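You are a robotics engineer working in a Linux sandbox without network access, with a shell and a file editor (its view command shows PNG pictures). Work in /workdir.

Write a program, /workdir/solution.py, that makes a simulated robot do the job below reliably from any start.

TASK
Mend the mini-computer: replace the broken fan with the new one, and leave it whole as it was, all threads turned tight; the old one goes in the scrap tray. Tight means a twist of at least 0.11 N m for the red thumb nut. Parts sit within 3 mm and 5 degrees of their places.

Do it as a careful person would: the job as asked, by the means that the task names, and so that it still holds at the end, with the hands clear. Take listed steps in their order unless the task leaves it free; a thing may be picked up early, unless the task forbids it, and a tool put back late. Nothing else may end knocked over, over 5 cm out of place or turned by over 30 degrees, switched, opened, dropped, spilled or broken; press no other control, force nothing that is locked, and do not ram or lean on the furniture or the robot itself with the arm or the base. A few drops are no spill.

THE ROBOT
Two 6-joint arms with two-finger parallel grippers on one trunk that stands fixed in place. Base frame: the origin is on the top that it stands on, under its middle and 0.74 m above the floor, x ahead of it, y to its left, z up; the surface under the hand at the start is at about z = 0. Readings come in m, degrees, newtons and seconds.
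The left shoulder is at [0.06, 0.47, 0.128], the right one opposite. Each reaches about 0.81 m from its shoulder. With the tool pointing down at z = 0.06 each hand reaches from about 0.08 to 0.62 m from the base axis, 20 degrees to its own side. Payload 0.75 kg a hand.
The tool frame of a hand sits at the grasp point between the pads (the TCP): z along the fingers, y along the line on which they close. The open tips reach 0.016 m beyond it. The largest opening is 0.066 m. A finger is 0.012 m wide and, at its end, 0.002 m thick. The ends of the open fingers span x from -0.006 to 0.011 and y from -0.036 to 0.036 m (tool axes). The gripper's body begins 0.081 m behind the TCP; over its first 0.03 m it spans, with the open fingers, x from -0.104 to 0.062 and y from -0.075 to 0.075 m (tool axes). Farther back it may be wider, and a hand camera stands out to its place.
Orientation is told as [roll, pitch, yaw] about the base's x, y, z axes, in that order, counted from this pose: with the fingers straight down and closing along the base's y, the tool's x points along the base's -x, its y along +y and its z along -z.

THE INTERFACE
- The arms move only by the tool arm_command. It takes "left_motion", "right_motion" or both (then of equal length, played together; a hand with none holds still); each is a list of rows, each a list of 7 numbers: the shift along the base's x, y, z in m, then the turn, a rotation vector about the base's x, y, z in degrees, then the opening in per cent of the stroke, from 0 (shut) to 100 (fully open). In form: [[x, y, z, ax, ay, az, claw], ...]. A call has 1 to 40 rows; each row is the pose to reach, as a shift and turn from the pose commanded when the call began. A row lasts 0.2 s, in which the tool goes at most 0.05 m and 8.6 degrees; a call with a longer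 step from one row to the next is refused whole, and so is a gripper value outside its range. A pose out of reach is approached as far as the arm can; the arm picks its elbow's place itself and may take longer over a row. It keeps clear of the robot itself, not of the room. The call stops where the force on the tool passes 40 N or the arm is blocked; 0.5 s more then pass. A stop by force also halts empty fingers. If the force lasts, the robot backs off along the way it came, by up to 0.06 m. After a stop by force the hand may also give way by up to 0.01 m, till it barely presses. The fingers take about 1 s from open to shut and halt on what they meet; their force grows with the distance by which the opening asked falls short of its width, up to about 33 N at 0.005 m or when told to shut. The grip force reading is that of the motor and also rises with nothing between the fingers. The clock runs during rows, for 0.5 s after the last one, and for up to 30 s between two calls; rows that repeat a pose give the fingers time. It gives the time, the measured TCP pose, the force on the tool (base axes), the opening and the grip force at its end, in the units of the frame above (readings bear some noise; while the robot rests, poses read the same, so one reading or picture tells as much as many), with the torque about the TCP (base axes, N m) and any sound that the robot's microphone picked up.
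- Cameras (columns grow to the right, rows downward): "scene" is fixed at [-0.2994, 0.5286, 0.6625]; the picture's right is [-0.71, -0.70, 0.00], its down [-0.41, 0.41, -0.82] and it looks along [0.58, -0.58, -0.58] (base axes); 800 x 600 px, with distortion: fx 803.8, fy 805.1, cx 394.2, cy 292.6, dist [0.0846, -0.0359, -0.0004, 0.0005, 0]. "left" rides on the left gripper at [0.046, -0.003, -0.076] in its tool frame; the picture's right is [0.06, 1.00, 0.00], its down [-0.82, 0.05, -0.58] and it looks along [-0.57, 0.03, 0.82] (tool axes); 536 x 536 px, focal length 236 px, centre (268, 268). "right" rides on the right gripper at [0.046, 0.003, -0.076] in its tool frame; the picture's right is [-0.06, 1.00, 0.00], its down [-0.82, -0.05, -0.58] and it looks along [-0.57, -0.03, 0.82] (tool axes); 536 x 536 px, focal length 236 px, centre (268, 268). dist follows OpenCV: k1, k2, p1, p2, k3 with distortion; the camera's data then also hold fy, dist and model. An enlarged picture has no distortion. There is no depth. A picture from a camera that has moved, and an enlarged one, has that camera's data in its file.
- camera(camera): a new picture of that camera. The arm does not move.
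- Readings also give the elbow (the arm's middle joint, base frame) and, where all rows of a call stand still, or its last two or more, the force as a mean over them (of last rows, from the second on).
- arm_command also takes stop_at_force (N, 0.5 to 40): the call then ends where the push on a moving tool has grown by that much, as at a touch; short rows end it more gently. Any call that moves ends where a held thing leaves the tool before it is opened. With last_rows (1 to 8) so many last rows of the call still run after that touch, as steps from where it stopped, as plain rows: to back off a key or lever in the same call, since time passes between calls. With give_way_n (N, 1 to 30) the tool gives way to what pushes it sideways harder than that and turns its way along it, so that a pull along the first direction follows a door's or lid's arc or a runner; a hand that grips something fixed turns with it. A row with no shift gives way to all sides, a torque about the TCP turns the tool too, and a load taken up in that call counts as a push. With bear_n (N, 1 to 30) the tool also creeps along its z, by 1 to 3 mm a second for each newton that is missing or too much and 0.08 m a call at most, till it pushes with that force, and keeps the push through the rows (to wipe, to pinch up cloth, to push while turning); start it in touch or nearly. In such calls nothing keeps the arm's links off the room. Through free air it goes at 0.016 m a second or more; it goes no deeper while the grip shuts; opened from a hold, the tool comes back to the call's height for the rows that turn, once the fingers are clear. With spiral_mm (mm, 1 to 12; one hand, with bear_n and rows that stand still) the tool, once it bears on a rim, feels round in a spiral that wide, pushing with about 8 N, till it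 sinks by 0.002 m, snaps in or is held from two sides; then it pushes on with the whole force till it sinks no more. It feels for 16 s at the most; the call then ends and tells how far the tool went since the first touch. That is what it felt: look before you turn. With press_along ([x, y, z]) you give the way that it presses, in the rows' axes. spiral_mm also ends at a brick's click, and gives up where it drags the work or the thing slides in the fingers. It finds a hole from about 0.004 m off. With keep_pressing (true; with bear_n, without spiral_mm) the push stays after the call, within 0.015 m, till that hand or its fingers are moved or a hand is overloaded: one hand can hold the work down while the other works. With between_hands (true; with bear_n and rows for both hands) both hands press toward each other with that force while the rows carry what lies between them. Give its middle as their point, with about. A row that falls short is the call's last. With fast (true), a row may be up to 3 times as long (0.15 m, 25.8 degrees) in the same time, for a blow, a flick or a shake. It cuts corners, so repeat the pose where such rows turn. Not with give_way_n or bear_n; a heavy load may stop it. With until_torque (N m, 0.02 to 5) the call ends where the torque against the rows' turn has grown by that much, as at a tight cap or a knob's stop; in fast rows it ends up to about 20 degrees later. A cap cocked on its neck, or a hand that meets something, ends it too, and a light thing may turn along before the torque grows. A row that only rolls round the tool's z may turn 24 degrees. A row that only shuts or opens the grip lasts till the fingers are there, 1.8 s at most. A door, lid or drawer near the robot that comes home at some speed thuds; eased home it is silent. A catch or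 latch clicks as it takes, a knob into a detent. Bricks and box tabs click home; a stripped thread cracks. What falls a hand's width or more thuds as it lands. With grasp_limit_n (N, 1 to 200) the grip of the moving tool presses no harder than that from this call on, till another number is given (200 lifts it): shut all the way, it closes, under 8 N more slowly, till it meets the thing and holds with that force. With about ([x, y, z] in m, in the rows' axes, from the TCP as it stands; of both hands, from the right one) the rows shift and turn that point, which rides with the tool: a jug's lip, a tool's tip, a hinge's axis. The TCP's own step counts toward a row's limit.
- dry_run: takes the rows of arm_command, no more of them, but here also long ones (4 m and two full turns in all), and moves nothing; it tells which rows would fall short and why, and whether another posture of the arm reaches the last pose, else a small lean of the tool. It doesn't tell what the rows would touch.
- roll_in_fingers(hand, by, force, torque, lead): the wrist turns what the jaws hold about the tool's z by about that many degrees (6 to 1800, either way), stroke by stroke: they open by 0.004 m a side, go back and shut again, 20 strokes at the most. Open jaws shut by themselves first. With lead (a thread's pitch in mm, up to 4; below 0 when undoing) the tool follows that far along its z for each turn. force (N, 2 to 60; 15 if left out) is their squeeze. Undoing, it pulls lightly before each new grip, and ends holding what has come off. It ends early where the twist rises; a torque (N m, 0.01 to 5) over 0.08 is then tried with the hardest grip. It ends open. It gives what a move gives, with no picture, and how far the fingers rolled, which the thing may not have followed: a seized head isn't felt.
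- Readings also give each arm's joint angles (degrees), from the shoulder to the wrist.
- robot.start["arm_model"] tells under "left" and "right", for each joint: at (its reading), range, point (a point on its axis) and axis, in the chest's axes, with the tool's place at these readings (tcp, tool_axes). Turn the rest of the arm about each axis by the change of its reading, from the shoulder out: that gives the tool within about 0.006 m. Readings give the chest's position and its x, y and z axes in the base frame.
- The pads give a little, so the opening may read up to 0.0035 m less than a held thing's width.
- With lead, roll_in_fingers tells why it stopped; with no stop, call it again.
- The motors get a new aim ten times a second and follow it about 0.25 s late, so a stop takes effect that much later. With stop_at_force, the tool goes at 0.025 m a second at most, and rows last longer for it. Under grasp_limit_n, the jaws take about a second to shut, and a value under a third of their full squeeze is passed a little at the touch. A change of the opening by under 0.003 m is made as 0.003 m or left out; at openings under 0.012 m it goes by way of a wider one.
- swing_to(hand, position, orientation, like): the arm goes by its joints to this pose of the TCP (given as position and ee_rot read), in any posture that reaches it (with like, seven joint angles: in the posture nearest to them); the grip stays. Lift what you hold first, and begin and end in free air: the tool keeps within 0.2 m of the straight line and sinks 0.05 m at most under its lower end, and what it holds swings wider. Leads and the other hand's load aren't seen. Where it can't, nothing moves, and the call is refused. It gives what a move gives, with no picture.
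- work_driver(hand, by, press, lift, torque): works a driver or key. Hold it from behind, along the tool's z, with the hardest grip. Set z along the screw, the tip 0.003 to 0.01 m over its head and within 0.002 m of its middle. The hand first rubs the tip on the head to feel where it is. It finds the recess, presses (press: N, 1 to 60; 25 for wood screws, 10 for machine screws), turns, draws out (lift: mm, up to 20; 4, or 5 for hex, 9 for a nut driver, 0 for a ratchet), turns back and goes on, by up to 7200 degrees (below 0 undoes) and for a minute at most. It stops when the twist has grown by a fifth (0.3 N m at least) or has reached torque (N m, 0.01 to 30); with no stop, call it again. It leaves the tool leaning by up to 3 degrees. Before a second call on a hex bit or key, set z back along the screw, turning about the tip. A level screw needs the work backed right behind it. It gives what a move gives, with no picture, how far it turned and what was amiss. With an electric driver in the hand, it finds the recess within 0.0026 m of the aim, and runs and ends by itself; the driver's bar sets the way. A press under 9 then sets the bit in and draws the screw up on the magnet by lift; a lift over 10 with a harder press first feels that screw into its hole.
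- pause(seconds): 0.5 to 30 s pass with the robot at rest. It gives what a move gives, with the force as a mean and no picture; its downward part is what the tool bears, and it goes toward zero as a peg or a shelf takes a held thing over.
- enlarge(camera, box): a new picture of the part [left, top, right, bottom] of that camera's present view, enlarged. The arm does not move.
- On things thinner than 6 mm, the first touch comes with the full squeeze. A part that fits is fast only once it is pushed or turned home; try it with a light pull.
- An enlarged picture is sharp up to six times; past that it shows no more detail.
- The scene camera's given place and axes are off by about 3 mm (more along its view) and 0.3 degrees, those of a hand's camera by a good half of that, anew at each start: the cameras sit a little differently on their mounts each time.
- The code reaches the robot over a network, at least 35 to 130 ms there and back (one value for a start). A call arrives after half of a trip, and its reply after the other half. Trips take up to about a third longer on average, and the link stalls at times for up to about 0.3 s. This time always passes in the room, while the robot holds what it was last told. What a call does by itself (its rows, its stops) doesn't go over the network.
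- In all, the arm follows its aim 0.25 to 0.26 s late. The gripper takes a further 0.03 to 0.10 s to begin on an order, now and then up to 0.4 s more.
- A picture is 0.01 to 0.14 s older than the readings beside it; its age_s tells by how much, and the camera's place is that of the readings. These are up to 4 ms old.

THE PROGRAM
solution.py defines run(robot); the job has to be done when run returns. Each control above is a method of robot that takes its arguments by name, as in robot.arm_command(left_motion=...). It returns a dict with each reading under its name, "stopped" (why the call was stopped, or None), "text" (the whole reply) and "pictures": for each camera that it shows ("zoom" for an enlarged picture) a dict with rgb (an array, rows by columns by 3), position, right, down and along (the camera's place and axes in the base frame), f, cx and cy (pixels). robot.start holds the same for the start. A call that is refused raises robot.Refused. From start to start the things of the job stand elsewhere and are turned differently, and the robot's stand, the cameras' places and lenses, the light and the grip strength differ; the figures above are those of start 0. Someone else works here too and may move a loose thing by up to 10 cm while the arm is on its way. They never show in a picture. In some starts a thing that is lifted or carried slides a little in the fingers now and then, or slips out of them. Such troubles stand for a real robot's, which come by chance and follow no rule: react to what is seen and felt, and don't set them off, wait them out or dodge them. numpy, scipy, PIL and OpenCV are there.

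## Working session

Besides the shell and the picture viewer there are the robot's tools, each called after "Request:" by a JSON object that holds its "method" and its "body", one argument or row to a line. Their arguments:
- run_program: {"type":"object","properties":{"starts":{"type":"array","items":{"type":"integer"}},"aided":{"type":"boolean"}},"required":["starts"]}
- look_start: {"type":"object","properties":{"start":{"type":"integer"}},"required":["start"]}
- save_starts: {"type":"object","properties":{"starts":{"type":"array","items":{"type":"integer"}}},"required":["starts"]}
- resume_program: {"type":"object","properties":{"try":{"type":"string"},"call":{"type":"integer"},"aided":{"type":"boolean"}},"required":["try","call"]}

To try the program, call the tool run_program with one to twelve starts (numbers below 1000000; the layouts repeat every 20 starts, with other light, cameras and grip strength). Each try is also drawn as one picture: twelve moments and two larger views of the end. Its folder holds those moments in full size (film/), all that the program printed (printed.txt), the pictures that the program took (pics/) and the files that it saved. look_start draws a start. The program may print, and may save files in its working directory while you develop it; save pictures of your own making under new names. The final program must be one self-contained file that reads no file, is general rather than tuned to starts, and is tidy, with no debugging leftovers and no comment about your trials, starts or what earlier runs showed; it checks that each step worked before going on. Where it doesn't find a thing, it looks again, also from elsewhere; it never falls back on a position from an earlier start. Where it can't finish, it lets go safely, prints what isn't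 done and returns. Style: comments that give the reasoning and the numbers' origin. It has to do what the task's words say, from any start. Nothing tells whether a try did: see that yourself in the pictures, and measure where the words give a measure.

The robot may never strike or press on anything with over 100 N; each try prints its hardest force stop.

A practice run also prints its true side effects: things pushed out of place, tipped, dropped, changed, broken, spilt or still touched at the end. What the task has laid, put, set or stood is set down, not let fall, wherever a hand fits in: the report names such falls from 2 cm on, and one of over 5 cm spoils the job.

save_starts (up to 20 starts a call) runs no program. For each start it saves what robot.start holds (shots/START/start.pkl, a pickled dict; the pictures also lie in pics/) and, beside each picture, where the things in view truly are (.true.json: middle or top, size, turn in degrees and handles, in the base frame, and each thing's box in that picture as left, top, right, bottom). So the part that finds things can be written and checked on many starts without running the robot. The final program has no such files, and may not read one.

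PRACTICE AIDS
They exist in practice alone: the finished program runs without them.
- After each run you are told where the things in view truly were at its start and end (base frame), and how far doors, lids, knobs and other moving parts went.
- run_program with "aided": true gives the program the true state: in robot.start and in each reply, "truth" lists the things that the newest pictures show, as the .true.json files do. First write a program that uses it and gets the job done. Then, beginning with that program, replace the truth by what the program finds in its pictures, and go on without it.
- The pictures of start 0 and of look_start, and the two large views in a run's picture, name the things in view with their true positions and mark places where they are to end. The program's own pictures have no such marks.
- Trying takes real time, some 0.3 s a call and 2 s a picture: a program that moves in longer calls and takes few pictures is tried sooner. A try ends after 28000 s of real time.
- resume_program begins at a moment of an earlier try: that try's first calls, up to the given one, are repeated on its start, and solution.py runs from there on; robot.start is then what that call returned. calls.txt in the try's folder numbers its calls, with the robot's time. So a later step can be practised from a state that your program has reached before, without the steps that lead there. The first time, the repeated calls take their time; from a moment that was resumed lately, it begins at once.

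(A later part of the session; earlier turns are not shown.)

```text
start 460: the program ran to its end; ended at 2123 s after 1249 calls; force stops 0; side effects: none; picture: runs/039_start460/film.png
truly, at the start (base frame, m): mini-computer middle [0.187, 0.07, 0.027], turned -62.0 degrees; air duct middle [0.187, 0.07, 0.041], turned -62.0 degrees; computer lid middle [0.187, 0.07, 0.051], turned -62.0 degrees; new fan middle [0.384, 0.017, 0.006], turned 65.0 degrees; red thumb nut middle [0.109, 0.094, 0.052], turned -62.0 degrees; red thumb nut middle [0.265, 0.045, 0.052], turned -62.0 degrees; broken fan middle [0.187, 0.07, 0.03], turned -62.0 degrees; scrap tray top [0.27, -0.114, 0.004], turned 88.0 degrees; scrap tray middle [0.27, -0.114, 0.013], turned 88.0 degrees; hard drive middle [0.355, -0.234, 0.058], turned -90.0 degrees; hard drive middle [0.355, -0.278, 0.058], turned -90.0 degrees; server fan middle [0.455, -0.253, 0.048], turned -90.0 degrees; repair leaflet middle [0.59, 0.056, 0.133], turned -92.0 degrees; hard drive middle [0.355, -0.322, 0.058], turned -90.0 degrees; controller card middle [0.261, -0.3, 0.037], turned -90.0 degrees; drive holder middle [0.367, -0.3, 0.012], turned -90.0 degrees
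truly, at the end (base frame, m): mini-computer middle [0.185, 0.078, 0.027], turned -63.0 degrees; air duct middle [0.185, 0.077, 0.041], turned -63.0 degrees; computer lid middle [0.185, 0.077, 0.051], turned -63.0 degrees; new fan middle [0.185, 0.078, 0.03], turned 117.0 degrees; red thumb nut middle [0.107, 0.103, 0.052], turned -103.0 degrees; red thumb nut middle [0.263, 0.053, 0.052], turned -160.0 degrees; broken fan middle [0.271, -0.113, 0.01], turned 178.0 degrees; scrap tray top [0.271, -0.114, 0.004], turned 88.0 degrees; hard drive middle [0.355, -0.366, 0.058], turned -90.0 degrees; hard drive middle [0.355, -0.322, 0.058], turned -90.0 degrees; controller card middle [0.261, -0.3, 0.037], turned -90.0 degrees; hard drive middle [0.355, -0.278, 0.058], turned -90.0 degrees; drive comb middle [0.25, -0.475, 0.008], turned -90.0 degrees; server frame middle [0.38, -0.505, 0.068], turned -90.0 degrees; dust screen middle [0.455, -0.347, 0.056], turned -90.0 degrees; hard drive middle [0.355, -0.234, 0.058], turned -90.0 degrees
DROP thumb nut at [326. 165.  44.] n130
While taking off the first nut: the thumb nut slipped out of the fingers. n131
NOTED thumb nut c[322. 169.   7.] tilt 1 on None askew False | true [([108, 94, 52], -61.0, 0), ([326, 165, 7], -145.0, 0)] n148
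DROP thumb nut at [170. 241.  77.] n284
While taking off the second nut: the thumb nut slipped out of the fingers. n285
NOTED thumb nut c[236. 292.   7.] tilt 176 on None askew True | true [([239, 294, 7], 15.0, 180), ([326, 165, 7], -145.0, 0)] n302
NOTED thumb nut c[234. 293.  12.] tilt 90 on None askew True | true [([236, 292, 8], 118.0, 90), ([326, 165, 7], -145.0, 0)] n345
NOTED thumb nut c[242. 294.  12.] tilt 1 on None askew False | true [([242, 293, 7], 5.0, 0), ([326, 165, 7], -145.0, 0)] n392
While fitting the new fan: the new fan slipped out of the fingers. n519
NOTED new fan c[181.  72.  31.] tilt 0 on case askew False | true [([186, 73, 31], 118.0, 0)] n536
DROP thumb nut at [324. 162.  13.] n692
While tightening the first nut: the thumb nut slipped out of the fingers. n693
NOTED thumb nut c[309. 170.  10.] tilt 93 on None askew True | true [([242, 293, 7], 5.0, 0), ([310, 169, 8], -143.0, 90)] n710
NOTED thumb nut c[315. 169.  10.] tilt 93 on None askew True | true [([242, 293, 7], 5.0, 0), ([315, 170, 8], -179.0, 90)] n755
NOTED thumb nut c[319. 165.   5.] tilt 2 on None askew False | true [([242, 293, 7], 5.0, 0), ([320, 164, 7], -175.0, 0)] n803
DROP thumb nut at [107.  97.  87.] n1006
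While tightening the second nut: the thumb nut slipped out of the fingers. n1007
NOTED thumb nut c[118.  94.  55.] tilt 89 on None askew True | true [([118, 89, 53], -113.0, 90), ([266, 53, 52], -158.0, 0)] n1021
NOTED thumb nut c[172. 254.   7.] tilt 2 on None askew False | true [([175, 255, 7], 51.0, 0), ([266, 53, 52], -158.0, 0)] n1071
The fan is replaced.
real 3862 s, fits 1986 s

start 461: the program ran to its end; ended at 2400 s after 1354 calls; force stops 0; side effects: none; picture: runs/039_start461/film.png
truly, at the start (base frame, m): mini-computer middle [0.319, 0.28, 0.027], turned -56.0 degrees; air duct middle [0.319, 0.28, 0.041], turned -56.0 degrees; computer lid middle [0.319, 0.28, 0.051], turned -56.0 degrees; new fan middle [0.293, 0.008, 0.006], turned -80.0 degrees; red thumb nut middle [0.238, 0.296, 0.052], turned -56.0 degrees; red thumb nut middle [0.399, 0.265, 0.052], turned -56.0 degrees; broken fan middle [0.319, 0.28, 0.03], turned -56.0 degrees; scrap tray top [0.413, 0.046, 0.004], turned -47.0 degrees; hard drive middle [0.355, -0.134, 0.058], turned -90.0 degrees; hard drive middle [0.355, -0.178, 0.058], turned -90.0 degrees; scrap tray middle [0.413, 0.046, 0.013], turned -47.0 degrees; controller card middle [0.261, -0.2, 0.037], turned -90.0 degrees; hard drive middle [0.355, -0.222, 0.058], turned -90.0 degrees; server fan middle [0.455, -0.153, 0.048], turned -90.0 degrees; drive holder middle [0.368, -0.2, 0.012], turned -90.0 degrees; hard drive middle [0.355, -0.266, 0.058], turned -90.0 degrees
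truly, at the end (base frame, m): mini-computer middle [0.319, 0.286, 0.027], turned -59.0 degrees; air duct middle [0.319, 0.286, 0.041], turned -59.0 degrees; computer lid middle [0.319, 0.286, 0.051], turned -58.0 degrees; new fan middle [0.319, 0.286, 0.03], turned -59.0 degrees; red thumb nut middle [0.239, 0.305, 0.052], turned -62.0 degrees; red thumb nut middle [0.398, 0.266, 0.052], turned -114.0 degrees; broken fan middle [0.414, 0.043, 0.01], turned -138.0 degrees; scrap tray top [0.413, 0.045, 0.004], turned -47.0 degrees; server frame middle [0.38, -0.405, 0.068], turned -90.0 degrees; drive comb middle [0.25, -0.375, 0.008], turned -90.0 degrees; hard drive middle [0.355, -0.266, 0.058], turned -90.0 degrees; hard drive middle [0.355, -0.222, 0.058], turned -90.0 degrees; front panel middle [0.412, -0.615, 0.064], turned -90.0 degrees; controller card middle [0.261, -0.2, 0.037], turned -90.0 degrees; dust screen middle [0.455, -0.247, 0.056], turned -90.0 degrees; vented panel middle [0.449, -0.615, 0.064], turned -90.0 degrees
DROP thumb nut at [398. 263.  71.] n143
While taking off the first nut: the thumb nut slipped out of the fingers. n144
NOTED thumb nut c[512. 164.   8.] tilt 3 on None askew False | true [([237, 296, 52], -55.0, 0), ([514, 164, 7], 123.0, 0)] n179
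DROP thumb nut at [232. 294.  67.] n312
While taking off the second nut: the thumb nut slipped out of the fingers. n313
NOTED thumb nut c[238. 292.  58.] tilt 4 on case askew False | true [([236, 298, 57], -43.0, 0), ([514, 164, 7], 123.0, 0)] n330
While taking off the second nut: the left arm was stopped (stopped in row 7 (left hand): the held thing left the tool; the commanded pose is now the measured one). n346
DROP thumb nut at [400. 265.  81.] n628
While tightening the first nut: the thumb nut slipped out of the fingers. n629
NOTED thumb nut c[394. 281.  56.] tilt 88 on None askew True | true [([186, 245, 7], -131.0, 0), ([396, 282, 53], -162.0, 90)] n653
NOTED thumb nut c[457. 194.   3.] tilt 1 on None askew False | true [([186, 245, 7], -131.0, 0), ([454, 195, 7], -170.0, 0)] n703
DROP thumb nut at [220. 274.  79.] n884
While tightening the second nut: the thumb nut slipped out of the fingers. n885
While clearing up: the thumb nut is nowhere to be seen. n936
NOTED thumb nut c[ 78. 294.   3.] tilt 90 on None askew True | true [([90, 299, 8], 93.0, 90), ([402, 268, 52], -111.0, 0)] n959
While tightening the second nut: the left arm fell short of a pose. n972
NOTED thumb nut c[ 99. 240.   5.] tilt 95 on None askew True | true [([112, 242, 8], 69.0, 90), ([402, 268, 52], -111.0, 0)] n1026
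NOTED thumb nut c[ 70. 233.   5.] tilt 89 on None askew True | true [([80, 234, 8], -62.0, 90), ([402, 268, 52], -111.0, 0)] n1071
NOTED thumb nut c[ 64. 224.  -0.] tilt 1 on None askew False | true [([76, 228, 7], 55.0, 0), ([402, 268, 52], -111.0, 0)] n1123
The fan is replaced.
real 4190 s, fits 2136 s

start 462: the program ran to its end; ended at 2199 s after 1176 calls; force stops 0; side effects: none; picture: runs/039_start462/film.png
truly, at the start (base frame, m): mini-computer middle [0.345, 0.019, 0.027], turned -68.0 degrees; air duct middle [0.345, 0.019, 0.041], turned -68.0 degrees; computer lid middle [0.345, 0.019, 0.051], turned -68.0 degrees; new fan middle [0.312, -0.158, 0.006], turned -97.0 degrees; red thumb nut middle [0.27, 0.05, 0.052], turned -68.0 degrees; red thumb nut middle [0.421, -0.013, 0.052], turned -68.0 degrees; broken fan middle [0.345, 0.019, 0.03], turned -68.0 degrees; scrap tray top [0.156, -0.14, 0.004], turned 60.0 degrees; hard drive middle [0.305, -0.334, 0.058], turned -90.0 degrees; scrap tray middle [0.156, -0.14, 0.013], turned 60.0 degrees; server fan middle [0.405, -0.353, 0.048], turned -90.0 degrees; hard drive middle [0.305, -0.378, 0.058], turned -90.0 degrees; repair leaflet middle [0.568, -0.062, 0.133], turned -94.0 degrees; hard drive middle [0.305, -0.422, 0.058], turned -90.0 degrees; controller card middle [0.211, -0.4, 0.037], turned -90.0 degrees; drive holder middle [0.318, -0.4, 0.012], turned -90.0 degrees
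truly, at the end (base frame, m): mini-computer middle [0.292, 0.217, 0.027], turned -72.0 degrees; air duct middle [0.292, 0.217, 0.041], turned -72.0 degrees; computer lid middle [0.293, 0.217, 0.051], turned -72.0 degrees; new fan middle [0.292, 0.217, 0.03], turned -162.0 degrees; red thumb nut middle [0.185, 0.159, 0.007], turned -58.0 degrees; red thumb nut middle [0.618, 0.256, 0.008], turned -86.0 degrees; broken fan middle [0.156, -0.137, 0.01], turned -29.0 degrees; scrap tray top [0.156, -0.139, 0.004], turned 60.0 degrees; hard drive middle [0.305, -0.422, 0.058], turned -90.0 degrees; hard drive middle [0.305, -0.466, 0.058], turned -90.0 degrees; hard drive middle [0.305, -0.378, 0.058], turned -90.0 degrees; hard drive middle [0.305, -0.334, 0.058], turned -90.0 degrees; dust screen middle [0.405, -0.447, 0.056], turned -90.0 degrees; controller card middle [0.211, -0.4, 0.037], turned -90.0 degrees; server fan middle [0.405, -0.353, 0.048], turned -90.0 degrees; drive holder middle [0.318, -0.4, 0.012], turned -90.0 degrees
DROP thumb nut at [358. 193.  70.] n162
While taking off the first nut: the thumb nut slipped out of the fingers. n163
NOTED thumb nut c[361. 196.  56.] tilt 0 on case askew False | true [([206, 260, 52], -69.0, 0), ([356, 192, 57], -62.0, 0)] n183
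While taking off the first nut: the left arm was stopped (stopped in row 7 (left hand): the held thing left the tool; the commanded pose is now the measured one). n200
While taking off the first nut: the left arm was stopped (stopped in row 7 (left hand): the held thing left the tool; the commanded pose is now the measured one). n224
DROP thumb nut at [220. 254.  72.] n434
While taking off the second nut: the thumb nut slipped out of the fingers. n435
NOTED thumb nut c[222. 250.  53.] tilt 1 on None askew True | true [([219, 254, 57], -62.0, 0), ([336, 73, 7], 113.0, 0)] n452
DROP thumb nut at [368. 181.  85.] n798
While tightening the first nut: the thumb nut slipped out of the fingers. n799
While clearing up: the thumb nut is nowhere to be seen. n848
While clearing up: the thumb nut is nowhere to be seen. n893
While clearing up: the thumb nut is nowhere to be seen. n941
While clearing up: the thumb nut is nowhere to be seen. n986
While clearing up: the thumb nut is nowhere to be seen. n1030
While clearing up: the thumb nut is nowhere to be seen. n1080
While clearing up: the thumb nut is nowhere to be seen. n1125
While clearing up: the thumb nut is nowhere to be seen. n1174
Not done: tightening the first nut, tightening the second nut, sliding the case back.
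real 4020 s, fits 2281 s
```

```bash
cd /workdir; head -c 3000 runs/039_start454/printed.txt; python3 dev/log.py 039_start454 | cut -c1-220 | head -150
```

```text
DROP thumb nut at [327. 104.  70.] n138
While taking off the first nut: the thumb nut slipped out of the fingers. n139
NOTED thumb nut c[331. 108.  59.] tilt 1 on None askew True | true [([174, 45, 52], -22.0, 0), ([325, 108, 57], -18.0, 0)] n156
While taking off the first nut: the left arm was stopped (stopped in row 4 (left hand): the force on the tool passed its limit at 51 N (the readings are from after the stop); the commanded pose is now the measured one). n185
While clearing up: the left arm was stopped (stopped in row 2 (left hand): the force on the tool passed its limit at 40 N (the readings are from after the stop); the commanded pose is now the measured one). n190
While clearing up: the left arm was stopped (stopped in row 2 (left hand): the force on the tool passed its limit at 47 N (the readings are from after the stop); the commanded pose is now the measured one). n195
While clearing up: the left arm was stopped (stopped in row 1 (left hand): the force on the tool passed its limit at 47 N (the readings are from after the stop); the commanded pose is now the measured one). n198
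While clearing up: the left arm was stopped (stopped in row 2 (left hand): the force on the tool passed its limit at 57 N (the readings are from after the stop); the commanded pose is now the measured one). n203
While clearing up: the left arm was stopped (stopped in row 1 (left hand): the force on the tool passed its limit at 50 N (the readings are from after the stop); the commanded pose is now the measured one). n208
While clearing up: the left arm was stopped (stopped in row 2 (left hand): the force on the tool passed its limit at 47 N (the readings are from after the stop); the commanded pose is now the measured one). n213
While clearing up: the left arm was stopped (stopped in row 1 (left hand): the force on the tool passed its limit at 46 N (the readings are from after the stop); the commanded pose is now the measured one). n217
While clearing up: the left arm was stopped (stopped in row 2 (left hand): the force on the tool passed its limit at 41 N (the readings are from after the stop); the commanded pose is now the measured one). n221
While clearing up: the left arm was stopped (stopped in row 1 (left hand): the force on the tool passed its limit at 43 N (the readings are from after the stop); the commanded pose is now the measured one). n222
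While clearing up: the left arm was stopped (stopped in row 1 (left hand): the force on the tool passed its limit at 41 N (the readings are from after the stop); the commanded pose is now the measured one). n223
While clearing up: the left arm was stopped (stopped in row 1 (left hand): the force on the tool passed its limit at 43 N (the readings are from after the stop); the commanded pose is now the measured one). n224
While clearing up: the left arm was stopped (stopped in row 1 (left hand): the force on the tool passed its limit at 41 N (the readings are from after the stop); the commanded pose is now the meas1 t1 survey/go_home/travel/get_in_step l swing_to (355.7 217.7 215.7 y-0.2 t1.1) F [0, 0, 1] Tz -0.01 w65.9   
2 t2 survey/go_home/travel/drive3 l 1 (354.7 218.3 181.6 y-0.2 t2.1) F [0, 0, 2] Tz -0.02 w65.9   
3 t4 survey/go_home/travel/drive3 l 8 (298.1 423.0 253.7 y0.0 t0.6) F [3, -2, 1] Tz 0.03 w65.9   
4 t5 survey/go_home/travel/get_in_step r swing_to (349.2 -52.1 211.0 y0.2 t1.4) F [0, -2, 0] Tz -0.04 w65.9   
5 t6 survey/go_home/travel/drive3 r 3 (333.1 -76.9 178.1 y0.1 t2.7) F [6, 7, 2] Tz 0.00 w65.9   
6 t9 survey/go_home/travel/drive3 r 12 (300.5 -422.9 254.6 y-0.1 t1.2) F [4, 0, 2] Tz -0.04 w65.9   
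   9 fit#14 look_around/_s/survey/find SHUT (252.8 80.2 41.6 y-23.3 t0.3) d [-27.2, 20.2, -0.4, 0.2, 0.2, -23.3] m0.71 s1.00
   9 fit#15 look_around/_s/survey/find TRAY (308.9 -111.1 -4.0 y-69.6 t0.4) d [28.9, -171.1, -4.0, 0.3, 0.3, -69.6] m1.00 s1.00
   9 fit#16 look_around/_s/survey/find FAR_NEW_FAN (150.2 -108.7 0.1 y-31.7 t0.1) d [-129.8, -168.7, 0.1, -0.0, 0.0, -31.7] m0.68 s1.00
13 t42 come_over_nut/approach/set_fingers l 1 (295.4 424.2 253.5 y0.0 t0.6) F [0, 0, -1] Tz 0.00 w35.9   
14 t48 approach/overlook/travel/drive3 l 26 (243.6 71.8 184.0 y-140.3 t0.5) F [-2, 4, -2] Tz -0.01 w35.9   
15 t49 approach/overlook/travel/drive3 l 2 (246.7 75.2 149.5 y-139.9 t0.4) F [1, 0, 2] Tz 0.04 w35.9   
   16 fit#28 nut/approach/overlook/look LID (256.3 72.3 42.9 y-25.8 t2.8) d [3.5, -7.9, 0.9, 0.7, -2.8, -2.6] m0.86 s0.82
17 t51 crew/come_over_nut/approach/drive3 l 4 (330.9 98.8 84.9 y-142.5 t3.1) F [1, 0, 3] Tz 0.03 w35.9   
   18 fit#32 ome_over_nut/approach/look NUT (327.7 101.1 47.0 y-25.8 t0.0) d [-0.9, 3.0, 2.0, -0.0, 0.0, -0.0] m0.86 s1.00
19 t52 nscrew/come_over_nut/settle/drive3 l 1 (328.3 100.7 77.8 y-140.1 t2.7) F [4, -6, -1] Tz -0.02 w35.9   
20 t53 emove/unscrew/come_over_nut/drive3 l 2 (327.5 102.3 66.4 y-140.0 t2.9) F [0, -1, 3] Tz -0.01 w35.9   
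   21 fit#38 n/remove/unscrew/centre_on NUT (327.6 101.3 44.6 y-25.8 t0.0) d [-0.1, 0.2, -0.4, -0.0, 0.0, 0.0] m0.79 s1.00
22 t55 unscrew/centre_on/settle/drive3 l 1 (327.9 100.0 74.3 y-139.9 t2.9) F [1, -2, -2] Tz -0.06 w35.9   
23 t56 unscrew/centre_on/settle/drive3 l 1 (326.4 101.7 65.3 y-140.0 t2.8) F [0, 0, 2] Tz 0.02 w35.9   
24 t57 screw/turn_nut/shut_on/set_fingers l 1 (327.0 102.1 64.1 y-140.0 t2.8) F [1, -2, 4] Tz 0.04 w15.6   
25 t59 remove/unscrew/turn_nut/roll l 7 (326.7 101.8 64.3 y19.6 t2.9) F [-1, 1, 4] Tz -0.02 w15.6   
26 t60 move/unscrew/turn_back/set_fingers l 1 (326.5 102.1 64.0 y19.9 t2.9) F [0, -1, 2] Tz 0.02 w29.6   
27 t62 remove/unscrew/turn_back/roll l 7 (326.0 102.4 61.8 y-139.6 t2.8) F [-1, 0, 1] Tz 0.05 w29.6   
   28 fit#48 n/remove/unscrew/centre_on NUT (327.4 101.8 44.6 y-25.8 t0.0) d [-0.1, 0.5, -0.7, -0.0, 0.0, 0.0] m0.85 s1.00
29 t64 unscrew/centre_on/settle/drive3 l 2 (327.2 101.5 73.1 y-139.7 t3.0) F [0, -1, -3] Tz -0.01 w29.6   
30 t64 unscrew/centre_on/settle/drive3 l 1 (326.6 102.0 65.6 y-140.2 t2.8) F [0, 0, 2] Tz 0.01 w29.6   
31 t65 screw/turn_nut/shut_on/set_fingers l 1 (326.8 102.0 65.0 y-140.2 t2.9) F [0, 0, 6] Tz -0.02 w16.7   
32 t67 remove/unscrew/turn_nut/roll l 7 (326.5 101.9 65.2 y19.3 t2.7) F [1, -2, 8] Tz -0.03 w16.7   
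33 t68 move/unscrew/turn_back/set_fingers l 1 (326.3 102.3 64.3 y19.9 t2.7) F [0, -1, 3] Tz 0.06 w29.8   
34 t70 remove/unscrew/turn_back/roll l 7 (326.3 103.0 61.8 y-139.7 t2.7) F [-1, -1, 0] Tz 0.05 w29.8   
   35 fit#58 n/remove/unscrew/centre_on NUT (327.2 102.4 45.2 y-25.8 t0.0) d [-0.3, 0.6, -0.5, -0.0, 0.0, 0.0] m0.82 s1.00
36 t72 unscrew/centre_on/settle/drive3 l 2 (327.0 102.1 72.4 y-140.0 t2.9) F [0, 0, -3] Tz 0.02 w29.8   
37 t73 unscrew/centre_on/settle/drive3 l 1 (326.5 102.3 65.2 y-139.6 t2.8) F [0, -1, 2] Tz 0.03 w29.8   
38 t74 screw/turn_nut/shut_on/set_fingers l 1 (326.6 102.5 64.6 y-139.6 t2.9) F [1, -1, 4] Tz 0.04 w15.8   
39 t76 remove/unscrew/turn_nut/roll l 7 (326.3 102.0 64.8 y19.6 t2.9) F [1, -2, 4] Tz -0.01 w15.8   
40 t77 move/unscrew/turn_back/set_fingers l 1 (326.0 103.2 63.9 y20.0 t2.7) F [1, -3, 1] Tz -0.01 w29.6   
41 t79 remove/unscrew/turn_back/roll l 7 (326.1 103.2 63.3 y-139.6 t2.7) F [0, -1, 2] Tz 0.00 w29.6   
   42 fit#68 n/remove/unscrew/centre_on NUT (326.9 102.8 45.4 y-25.8 t0.0) d [-0.2, 0.4, -0.7, -0.0, 0.0, -0.0] m0.81 s1.00
43 t80 unscrew/centre_on/settle/drive3 l 1 (326.9 102.9 74.1 y-140.0 t2.8) F [1, -1, -4] Tz 0.05 w29.6   
44 t81 unscrew/centre_on/settle/drive3 l 1 (325.4 103.8 66.9 y-140.1 t2.8) F [1, 0, 2] Tz -0.01 w29.6   
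45 t82 unscrew/centre_on/settle/drive3 l 1 (326.5 103.1 73.8 y-139.7 t2.8) F [0, -1, -3] Tz 0.02 w29.6   
46 t82 unscrew/centre_on/settle/drive3 l 1 (326.0 104.4 66.6 y-140.1 t2.9) F [0, 1, 3] Tz 0.02 w29.6   
47 t83 unscrew/centre_on/settle/drive3 l 1 (327.1 102.5 72.3 y-140.1 t2.8) F [0, 0, -3] Tz -0.02 w29.6   
48 t84 unscrew/centre_on/settle/drive3 l 1 (326.3 102.6 65.6 y-140.1 t2.7) F [-1, 0, 1] Tz -0.02 w29.6   
49 t85 screw/turn_nut/shut_on/set_fingers l 1 (326.2 103.0 64.2 y-140.2 t2.7) F [-2, 3, 2] Tz 0.00 w16.7   
50 t87 remove/unscrew/turn_nut/roll l 7 (326.0 102.9 64.5 y19.6 t2.7) F [0, 0, 8] Tz -0.03 w16.7   
51 t88 move/unscrew/turn_back/set_fingers l 1 (326.0 103.2 63.5 y20.2 t2.7) F [-2, 2, 0] Tz -0.01 w29.8   
52 t90 remove/unscrew/turn_back/roll l 7 (326.4 103.1 62.7 y-139.3 t2.7) F [2, -2, 1] Tz 0.03 w29.8   
   53 fit#86 n/remove/unscrew/centre_on NUT (326.9 103.2 45.9 y-25.8 t0.0) d [-0.0, 0.4, -0.6, -0.0, 0.0, 0.0] m0.85 s1.00
54 t92 unscrew/centre_on/settle/drive3 l 2 (326.8 102.3 73.9 y-140.1 t2.9) F [0, -1, -3] Tz -0.02 w29.8   
55 t93 unscrew/centre_on/settle/drive3 l 1 (326.6 102.5 66.6 y-139.8 t2.8) F [0, 0, 2] Tz -0.01 w29.8   
56 t94 screw/turn_nut/shut_on/set_fingers l 1 (326.8 103.0 65.5 y-139.8 t2.8) F [-2, 2, 3] Tz 0.02 w15.8   
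57 t96 remove/unscrew/turn_nut/roll l 7 (325.8 102.3 65.8 y19.8 t2.6) F [1, -3, 6] Tz 0.00 w15.8   
58 t97 move/unscrew/turn_back/set_fingers l 1 (326.2 102.8 65.5 y20.2 t2.6) F [-2, 1, 2] Tz 0.01 w29.6   
59 t99 remove/unscrew/turn_back/roll l 7 (326.4 104.2 63.6 y-139.2 t2.6) F [-1, 1, 0] Tz 0.01 w29.6   
   60 fit#96 n/remove/unscrew/centre_on NUT (326.7 103.2 46.1 y-25.8 t0.0) d [-0.2, 0.0, -0.7, -0.0, 0.0, -0.0] m0.85 s1.00
61 t100 unscrew/centre_on/settle/drive3 l 2 (327.9 102.7 74.2 y-140.1 t2.8) F [0, 0, -3] Tz -0.04 w29.6   
62 t101 unscrew/centre_on/settle/drive3 l 1 (327.1 102.8 68.0 y-140.0 t2.7) F [-1, 0, 2] Tz 0.03 w29.6   
63 t102 screw/turn_nut/shut_on/set_fingers l 1 (326.6 102.6 67.1 y-140.0 t2.7) F [1, 0, 5] Tz 0.01 w16.7   
64 t104 remove/unscrew/turn_nut/roll l 7 (326.5 102.5 67.3 y19.4 t2.8) F [2, -3, 8] Tz 0.00 w16.7   
65 t105 move/unscrew/turn_back/set_fingers l 1 (326.4 102.6 67.2 y20.1 t2.8) F [0, 0, 1] Tz 0.03 w29.6   
66 t107 remove/unscrew/turn_back/roll l 7 (325.7 103.5 64.6 y-139.4 t2.8) F [1, -2, 2] Tz 0.02 w29.6   
   67 fit#106 n/remove/unscrew/centre_on NUT (326.9 102.9 46.5 y-25.8 t0.0) d [0.2, -0.3, -0.6, -0.0, 0.0, -0.0] m0.83 s1.00
68 t109 unscrew/centre_on/settle/drive3 l 1 (326.4 102.3 74.5 y-140.1 t2.8) F [1, 0, -4] Tz -0.04 w29.6   
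69 t110 unscrew/centre_on/settle/drive3 l 1 (326.2 103.1 68.7 y-139.8 t2.8) F [2, -1, 2] Tz 0.00 w29.6   
70 t111 screw/turn_nut/shut_on/set_fingers l 1 (326.5 103.4 68.2 y-139.7 t2.9) F [0, 1, 6] Tz 0.01 w16.0   
71 t113 remove/unscrew/turn_nut/roll l 7 (326.1 102.9 68.4 y19.6 t3.0) F [0, -1, 5] Tz 0.00 w15.8   
72 t114 move/unscrew/turn_back/set_fingers l 1 (325.9 102.9 67.3 y20.0 t3.0) F [0, 1, 1] Tz 0.02 w29.6   
73 t116 remove/unscrew/turn_back/roll l 7 (325.9 104.7 65.2 y-139.3 t2.8) F [-2, 3, 0] Tz -0.04 w29.6   
   74 fit#116 n/remove/unscrew/centre_on NUT (326.9 103.6 46.9 y-25.8 t0.0) d [-0.1, 0.7, -0.6, -0.0, 0.0, 0.0] m0.83 s1.00
75 t117 unscrew/centre_on/settle/drive3 l 1 (326.8 102.9 74.1 y-139.9 t2.8) F [0, 0, -3] Tz -0.02 w29.6   
76 t118 unscrew/centre_on/settle/drive3 l 1 (326.1 103.4 68.0 y-139.9 t2.8) F [2, -1, 2] Tz 0.00 w29.6   
77 t119 screw/turn_nut/shut_on/set_fingers l 1 (326.5 103.8 67.4 y-140.0 t2.9) F [1, -1, 4] Tz -0.01 w16.7   
78 t121 remove/unscrew/turn_nut/roll l 7 (326.0 103.4 67.7 y19.5 t3.0) F [0, -2, 5] Tz -0.04 w16.7   
79 t122 move/unscrew/turn_back/set_fingers l 1 (325.5 103.0 67.4 y19.8 t2.8) F [0, 0, 2] Tz -0.01 w29.6   
80 t124 remove/unscrew/turn_back/roll l 7 (325.4 104.0 66.0 y-139.8 t2.7) F [0, -1, 2] Tz 0.00 w29.6   
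   81 fit#126 n/remove/unscrew/centre_on NUT (326.9 103.9 47.3 y-25.8 t0.0) d [-0.0, 0.3, -0.5, -0.0, 0.0, -0.0] m0.88 s1.00
82 t125 unscrew/centre_on/settle/drive3 l 1 (327.2 104.3 75.6 y-140.0 t2.8) F [1, -1, -2] Tz -0.01 w29.6   
83 t126 unscrew/centre_on/settle/drive3 l 1 (326.7 103.9 68.7 y-139.9 t2.8) F [1, 0, 2] Tz -0.01 w29.6   
84 t127 screw/turn_nut/shut_on/set_fingers l 1 (326.8 104.1 67.8 y-139.7 t2.9) F [0, 1, 6] Tz 0.02 w15.8   
85 t129 remove/unscrew/turn_nut/roll l 7 (325.6 103.2 67.8 y19.3 t2.9) F [-1, 0, 6] Tz -0.04 w15.8   
86 t130 move/unscrew/turn_back/set_fingers l 1 (325.3 103.5 67.2 y19.8 t2.9) F [0, 0, 1] Tz 0.02 w29.6   
87 t132 remove/unscrew/turn_back/roll l 7 (324.8 104.1 65.4 y-139.8 t2.8) F [-1, 2, 0] Tz -0.03 w29.6   
   88 fit#136 n/remove/unscrew/centre_on NUT (326.6 103.9 47.5 y-25.8 t0.0) d [-0.2, 0.1, -0.7, -0.0, 0.0, 0.0] m0.85 s1.00
89 t134 unscrew/centre_on/settle/drive3 l 2 (326.3 102.6 75.2 y-140.1 t2.8) F [0, -1, -4] Tz -0.06 w29.6   
90 t134 unscrew/centre_on/settle/drive3 l 1 (326.3 103.5 70.4 y-139.8 t2.8) F [0, -1, 2] Tz 0.03 w29.6   
91 t136 screw/turn_nut/shut_on/set_fingers l 1 (326.3 103.6 69.7 y-139.8 t2.8) F [0, -1, 6] Tz 0.01 w16.7   
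92 t138 remove/unscrew/turn_nut/roll l 7 (326.0 103.4 69.9 y19.7 t2.9) F [-2, 1, 5] Tz -0.04 w16.7   
93 t138 move/unscrew/turn_back/set_fingers l 1 (325.7 103.7 68.6 y20.1 t2.8) F [0, 1, 1] Tz 0.04 w29.8   
94 t140 remove/unscrew/turn_back/roll l 7 (326.3 105.1 66.7 y-139.6 t2.8) F [0, 0, 2] Tz -0.03 w29.8   
   95 fit#146 n/remove/unscrew/centre_on NUT (326.8 104.2 48.1 y-25.8 t0.0) d [0.2, 0.2, -0.5, -0.0, 0.0, -0.0] m0.83 s1.00
96 t142 unscrew/centre_on/settle/drive3 l 1 (326.5 104.5 75.4 y-140.1 t2.8) F [0, -1, -3] Tz -0.06 w29.8   
97 t143 unscrew/centre_on/settle/drive3 l 1 (325.8 104.0 69.7 y-140.0 t2.8) F [0, -1, 3] Tz 0.04 w29.8   
98 t144 screw/turn_nut/shut_on/set_fingers l 1 (326.2 103.8 69.2 y-140.0 t2.8) F [1, 0, 6] Tz 0.00 w16.1   
99 t146 remove/unscrew/turn_nut/roll l 7 (326.2 103.7 69.4 y19.6 t3.0) F [0, -1, 8] Tz 0.02 w15.8   
100 t147 move/unscrew/turn_back/set_fingers l 1 (325.5 103.4 68.2 y20.0 t2.8) F [0, 0, 1] Tz -0.03 w29.6   
101 t149 remove/unscrew/turn_back/roll l 7 (324.5 104.6 66.5 y-139.9 t2.6) F [-2, 4, 0] Tz -0.08 w29.6   
   102 fit#156 n/remove/unscrew/centre_on NUT (326.4 104.0 48.4 y-25.8 t0.0) d [-0.3, -0.1, -0.4, -0.0, 0.0, 0.0] m0.86 s1.00
103 t151 unscrew/centre_on/settle/drive3 l 1 (326.4 103.4 76.0 y-140.1 t3.0) F [1, 0, -3] Tz 0.00 w29.6   
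104 t152 unscrew/centre_on/settle/drive3 l 1 (326.0 103.4 69.7 y-140.0 t2.9) F [0, 0, 2] Tz 0.00 w29.6   
105 t152 screw/turn_nut/shut_on/set_fingers l 1 (325.4 103.4 68.3 y-139.9 t2.6) F [-1, 0, 4] Tz 0.00 w16.7   
106 t154 remove/unscrew/turn_nut/roll l 7 (326.8 104.2 68.8 y19.7 t2.7) F [0, 0, 9] Tz -0.04 w16.7   
107 t156 move/unscrew/turn_back/set_fingers l 1 (326.8 104.4 68.5 y20.2 t2.7) F [0, 0, 1] Tz 0.04 w29.8   
108 t157 remove/unscrew/turn_back/roll l 7 (326.3 104.8 67.2 y-139.4 t2.7) F [1, 0, 1] Tz 0.02 w29.8   
   109 fit#166 n/remove/unscrew/centre_on NUT (326.5 104.3 48.5 y-25.8 t0.0) d [0.0, 0.3, -0.7, -0.0, 0.0, 0.0] m0.82 s1.00
110 t159 unscrew/centre_on/settle/drive3 l 1 (327.1 104.2 76.5 y-139.7 t2.8) F [0, -1, -2] Tz 0.05 w29.8   
111 t160 unscrew/centre_on/settle/drive3 l 1 (326.6 103.9 70.0 y-140.1 t2.8) F [0, -1, 2] Tz 0.01 w29.8   
112 t161 screw/turn_nut/shut_on/set_fingers l 1 (325.9 103.7 69.2 y-139.9 t2.9) F [0, -1, 5] Tz 0.05 w16.1   
113 t163 remove/unscrew/turn_nut/roll l 7 (326.0 103.7 69.3 y19.4 t2.9) F [-1, 0, 6] Tz -0.03 w15.8   
114 t164 move/unscrew/turn_back/set_fingers l 1 (325.4 103.9 68.5 y19.7 t2.7) F [0, -1, 3] Tz -0.04 w29.6   
115 t166 remove/unscrew/turn_back/roll l 7 (325.2 103.9 67.2 y-140.0 t2.7) F [1, -1, 0] Tz 0.04 w29.6   
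   116 fit#176 n/remove/unscrew/centre_on NUT (326.6 103.9 48.8 y-25.8 t0.0) d [0.2, -0.5, -0.8, -0.0, 0.0, 0.0] m0.87 s1.00
117 t167 unscrew/centre_on/settle/drive3 l 1 (326.2 103.3 77.0 y-140.0 t2.8) F [0, -1, -3] Tz 0.01 w29.6   
118 t168 unscrew/centre_on/settle/drive3 l 1 (326.2 104.4 70.4 y-140.0 t2.8) F [0, -1, 2] Tz -0.05 w29.6   
119 t169 screw/turn_nut/shut_on/set_fingers l 1 (326.5 104.4 69.7 y-140.0 t2.8) F [-1, 2, 4] Tz 0.00 w16.7   
120 t171 remove/unscrew/turn_nut/roll l 7 (325.7 104.2 70.1 y19.5 t2.8) F [-1, 3, 4] Tz 0.00 w16.7   
121 t172 move/unscrew/turn_back/set_fingers l 1 (325.5 103.8 69.1 y20.1 t2.8) F [-1, 1, 0] Tz 0.03 w29.8   
122 t174 remove/unscrew/turn_back/roll l 7 (325.8 104.7 68.3 y-139.5 t2.7) F [-1, 2, 0] Tz -0.03 w29.8   
   123 fit#186 n/remove/unscrew/centre_on NUT (326.9 104.7 49.3 y-25.8 t0.0) d [0.3, 0.9, -0.7, -0.0, 0.0, -0.0] m0.81 s1.00
124 t176 unscrew/centre_on/settle/drive3 l 1 (326.5 104.2 77.1 y-139.9 t2.8) F [0, 0, -3] Tz -0.01 w29.8   
125 t176 unscrew/centre_on/settle/drive3 l 1 (326.9 103.7 71.0 y-139.9 t2.8) F [1, -2, 2] Tz 0.03 w29.8   
126 t177 screw/turn_nut/shut_on/set_fingers l 1 (326.9 104.9 69.1 y-140.1 t2.7) F [2, -2, 5] Tz -0.02 w15.6   
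127 t179 remove/unscrew/turn_nut/roll l 7 (325.3 103.6 69.3 y19.5 t2.6) F [0, -1, 4] Tz -0.01 w15.6   
128 t180 move/unscrew/turn_back/set_fingers l 1 (325.7 104.3 69.1 y19.9 t2.6) F [0, 0, 2] Tz -0.01 w29.6   
129 t182 remove/unscrew/turn_back/roll l 7 (326.4 105.9 67.9 y-139.4 t2.7) F [-1, 1, 1] Tz 0.03 w29.6   
   130 fit#196 n/remove/unscrew/centre_on NUT (327.0 104.5 49.2 y-25.8 t0.0) d [0.1, -0.3, -0.8, -0.0, 0.0, 0.0] m0.83 s1.00
131 t184 unscrew/centre_on/settle/drive3 l 1 (327.3 104.6 77.7 y-140.1 t2.7) F [1, 0, -2] Tz -0.01 w29.6   
132 t185 unscrew/centre_on/settle/drive3 l 1 (326.5 104.1 71.1 y-140.0 t2.8) F [1, 0, 2] Tz 0.03 w29.6   
133 t186 screw/turn_nut/shut_on/set_fingers l 1 (326.2 104.7 70.3 y-139.9 t2.8) F [0, 0, 5] Tz 0.04 w16.7   
134 t188 remove/unscrew/turn_nut/roll l 7 (325.9 104.3 70.3 y19.4 t2.9) F [1, -1, 6] Tz -0.02 w16.7   
135 t189 unscrew/lift2/lift/drive3 l 3 (324.8 104.3 78.4 y19.5 t2.9) F [1, -2, -3] Tz -0.01 w16.7   
136 t190 unscrew/lift2/lift/drive3 l 2 (325.6 103.8 90.4 y19.5 t2.9) F [1, -2, -4] Tz -0.05 w16.7   
137 t191 unscrew/lift2/lift/drive3 l 2 (325.5 104.0 92.2 y19.5 t2.9) F [0, -1, -3] Tz 0.03 w25.8   
138 t192 unscrew/lift2/lift/drive3 r pause (297.1 -423.8 254.7 y0.0 t1.4) F [-1, 0, -1] Tz 0.00 w65.9   
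   138 NOTE drop DROP thumb nut at [327. 104.  70.] n138
139 t193 lift2/lift/drive3/drive3 l 1 (325.8 103.7 112.4 y19.7 t3.0) F [0, 0, -3] Tz -0.02 w0.0   
   139 MISHAP _run/remove/unscrew/lift2/lift/drive3/drive3/__init__ ('the thumb nut slipped out of the fingers',)
140 t194 empty_hand/let_go/relax/drive3 l 1 (326.1 103.1 111.4 y19.7 t3.1) F [3, -4, 1] Tz -0.01 w0.0   
141 t195 over/empty_hand/let_go/set_fingers l 1 (325.9 103.2 111.3 y19.7 t3.0) F [-1, 0, -1] Tz -0.01 w16.0   
142 t196 recover/empty_hand/let_go/drive3 l 4 (325.3 103.8 140.7 y19.9 t3.1) F [1, -1, -3] Tz 0.00 w16.0   
143 t197 survey/go_home/travel/drive3 l 2 (325.4 104.0 192.2 y20.1 t3.1) F [2, -2, -3] Tz -0.01 w16.0   
144 t200 survey/go_home/travel/drive3 l 11 (297.9 422.9 253.9 y-0.0 t1.1) F [4, -1, 3] Tz 0.04 w16.0   
148 t202 _s/survey/hunt/set_fingers l 1 (296.1 423.6 253.7 y-0.0 t0.7) F [2, 0, 0] Tz -0.02 w65.7   
149 t206 survey/hunt/travel/drive3 l 16 (242.4 24.8 180.8 y49.4 t1.2) F [-2, 6, -1] Tz 0.01 w65.7   
150 t207 survey/hunt/travel/drive3 l 1 (250.2 12.7 160.8 y50.2 t2.8) F [1, -1, 3] Tz -0.02 w65.7   
   151 fit#230 _s/survey/hunt/level LID (251.7 73.1 43.0 y-24.2 t0.3) d [2.1, -4.4, 1.0, 0.2, 0.3, 1.6] m0.95 s0.89
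   152 fit#232 _s/survey/hunt/ASKEW STANDING_NUT (326.7 99.0 55.3 y-18.1 t1.7) d [-0.0, -5.1, 25.3, 1.5, -0.7, -18.1] m0.89 s1.00
   152 fit#233 _s/survey/hunt/ASKEW FLIPPED_NUT (330.8 103.9 64.4 y-61.7 t3.0) d [4.1, -0.3, 34.4, -174.4, 32.4, -2.4] m0.76 s1.00
   152 fit#234 _s/survey/hunt/ASKEW LYING_NUT (325.4 96.6 57.8 y143.2 t87.1) d [-1.3, -7.5, 27.8, 36.7, 109.0, 103.7] m0.75 s1.00Traceback (most recent call last):
  File "/workdir/dev/log.py", line 24, in <module>
    print(n,'t%.0f'%r['time_s'],short(e['where'])[-34:],h[0],len(rows) if rows else e['control'],P(T@FINGERS_DOWN),'F',np.round(r[h+'_ft_force']).astype(int).tolist(),'Tz %.2f'%r[h+'_torque'][2],'w%.1f'%(r[h+'_grip_width']*1e3),r['stopped'] or '',r.get('heard') or '',e['text'] if '-v' in sys.argv else '')
    ~~~~~^^^^^^^^^^^^^^^^^^^^^^^^^^^^^^^^^^^^^^^^^^^^^^^^^^^^^^^^^^^^^^^^^^^^^^^^^^^^^^^^^^^^^^^^^^^^^^^^^^^^^^^^^^^^^^^^^^^^^^^^^^^^^^^^^^^^^^^^^^^^^^^^^^^^^^^^^^^^^^^^^^^^^^^^^^^^^^^^^^^^^^^^^^^^^^^^^^^^^^^^^^^^^^^^^^^^^^^^^^^^^^^^^^^^^^^^^^^^^^^^^^^^^^^^^^^^^^^^^^^^^^^^^^^^^^^^^^^^^^^^^^^^^^^^^^^^^^^^^
BrokenPipeError: [Errno 32] Broken pipe
```

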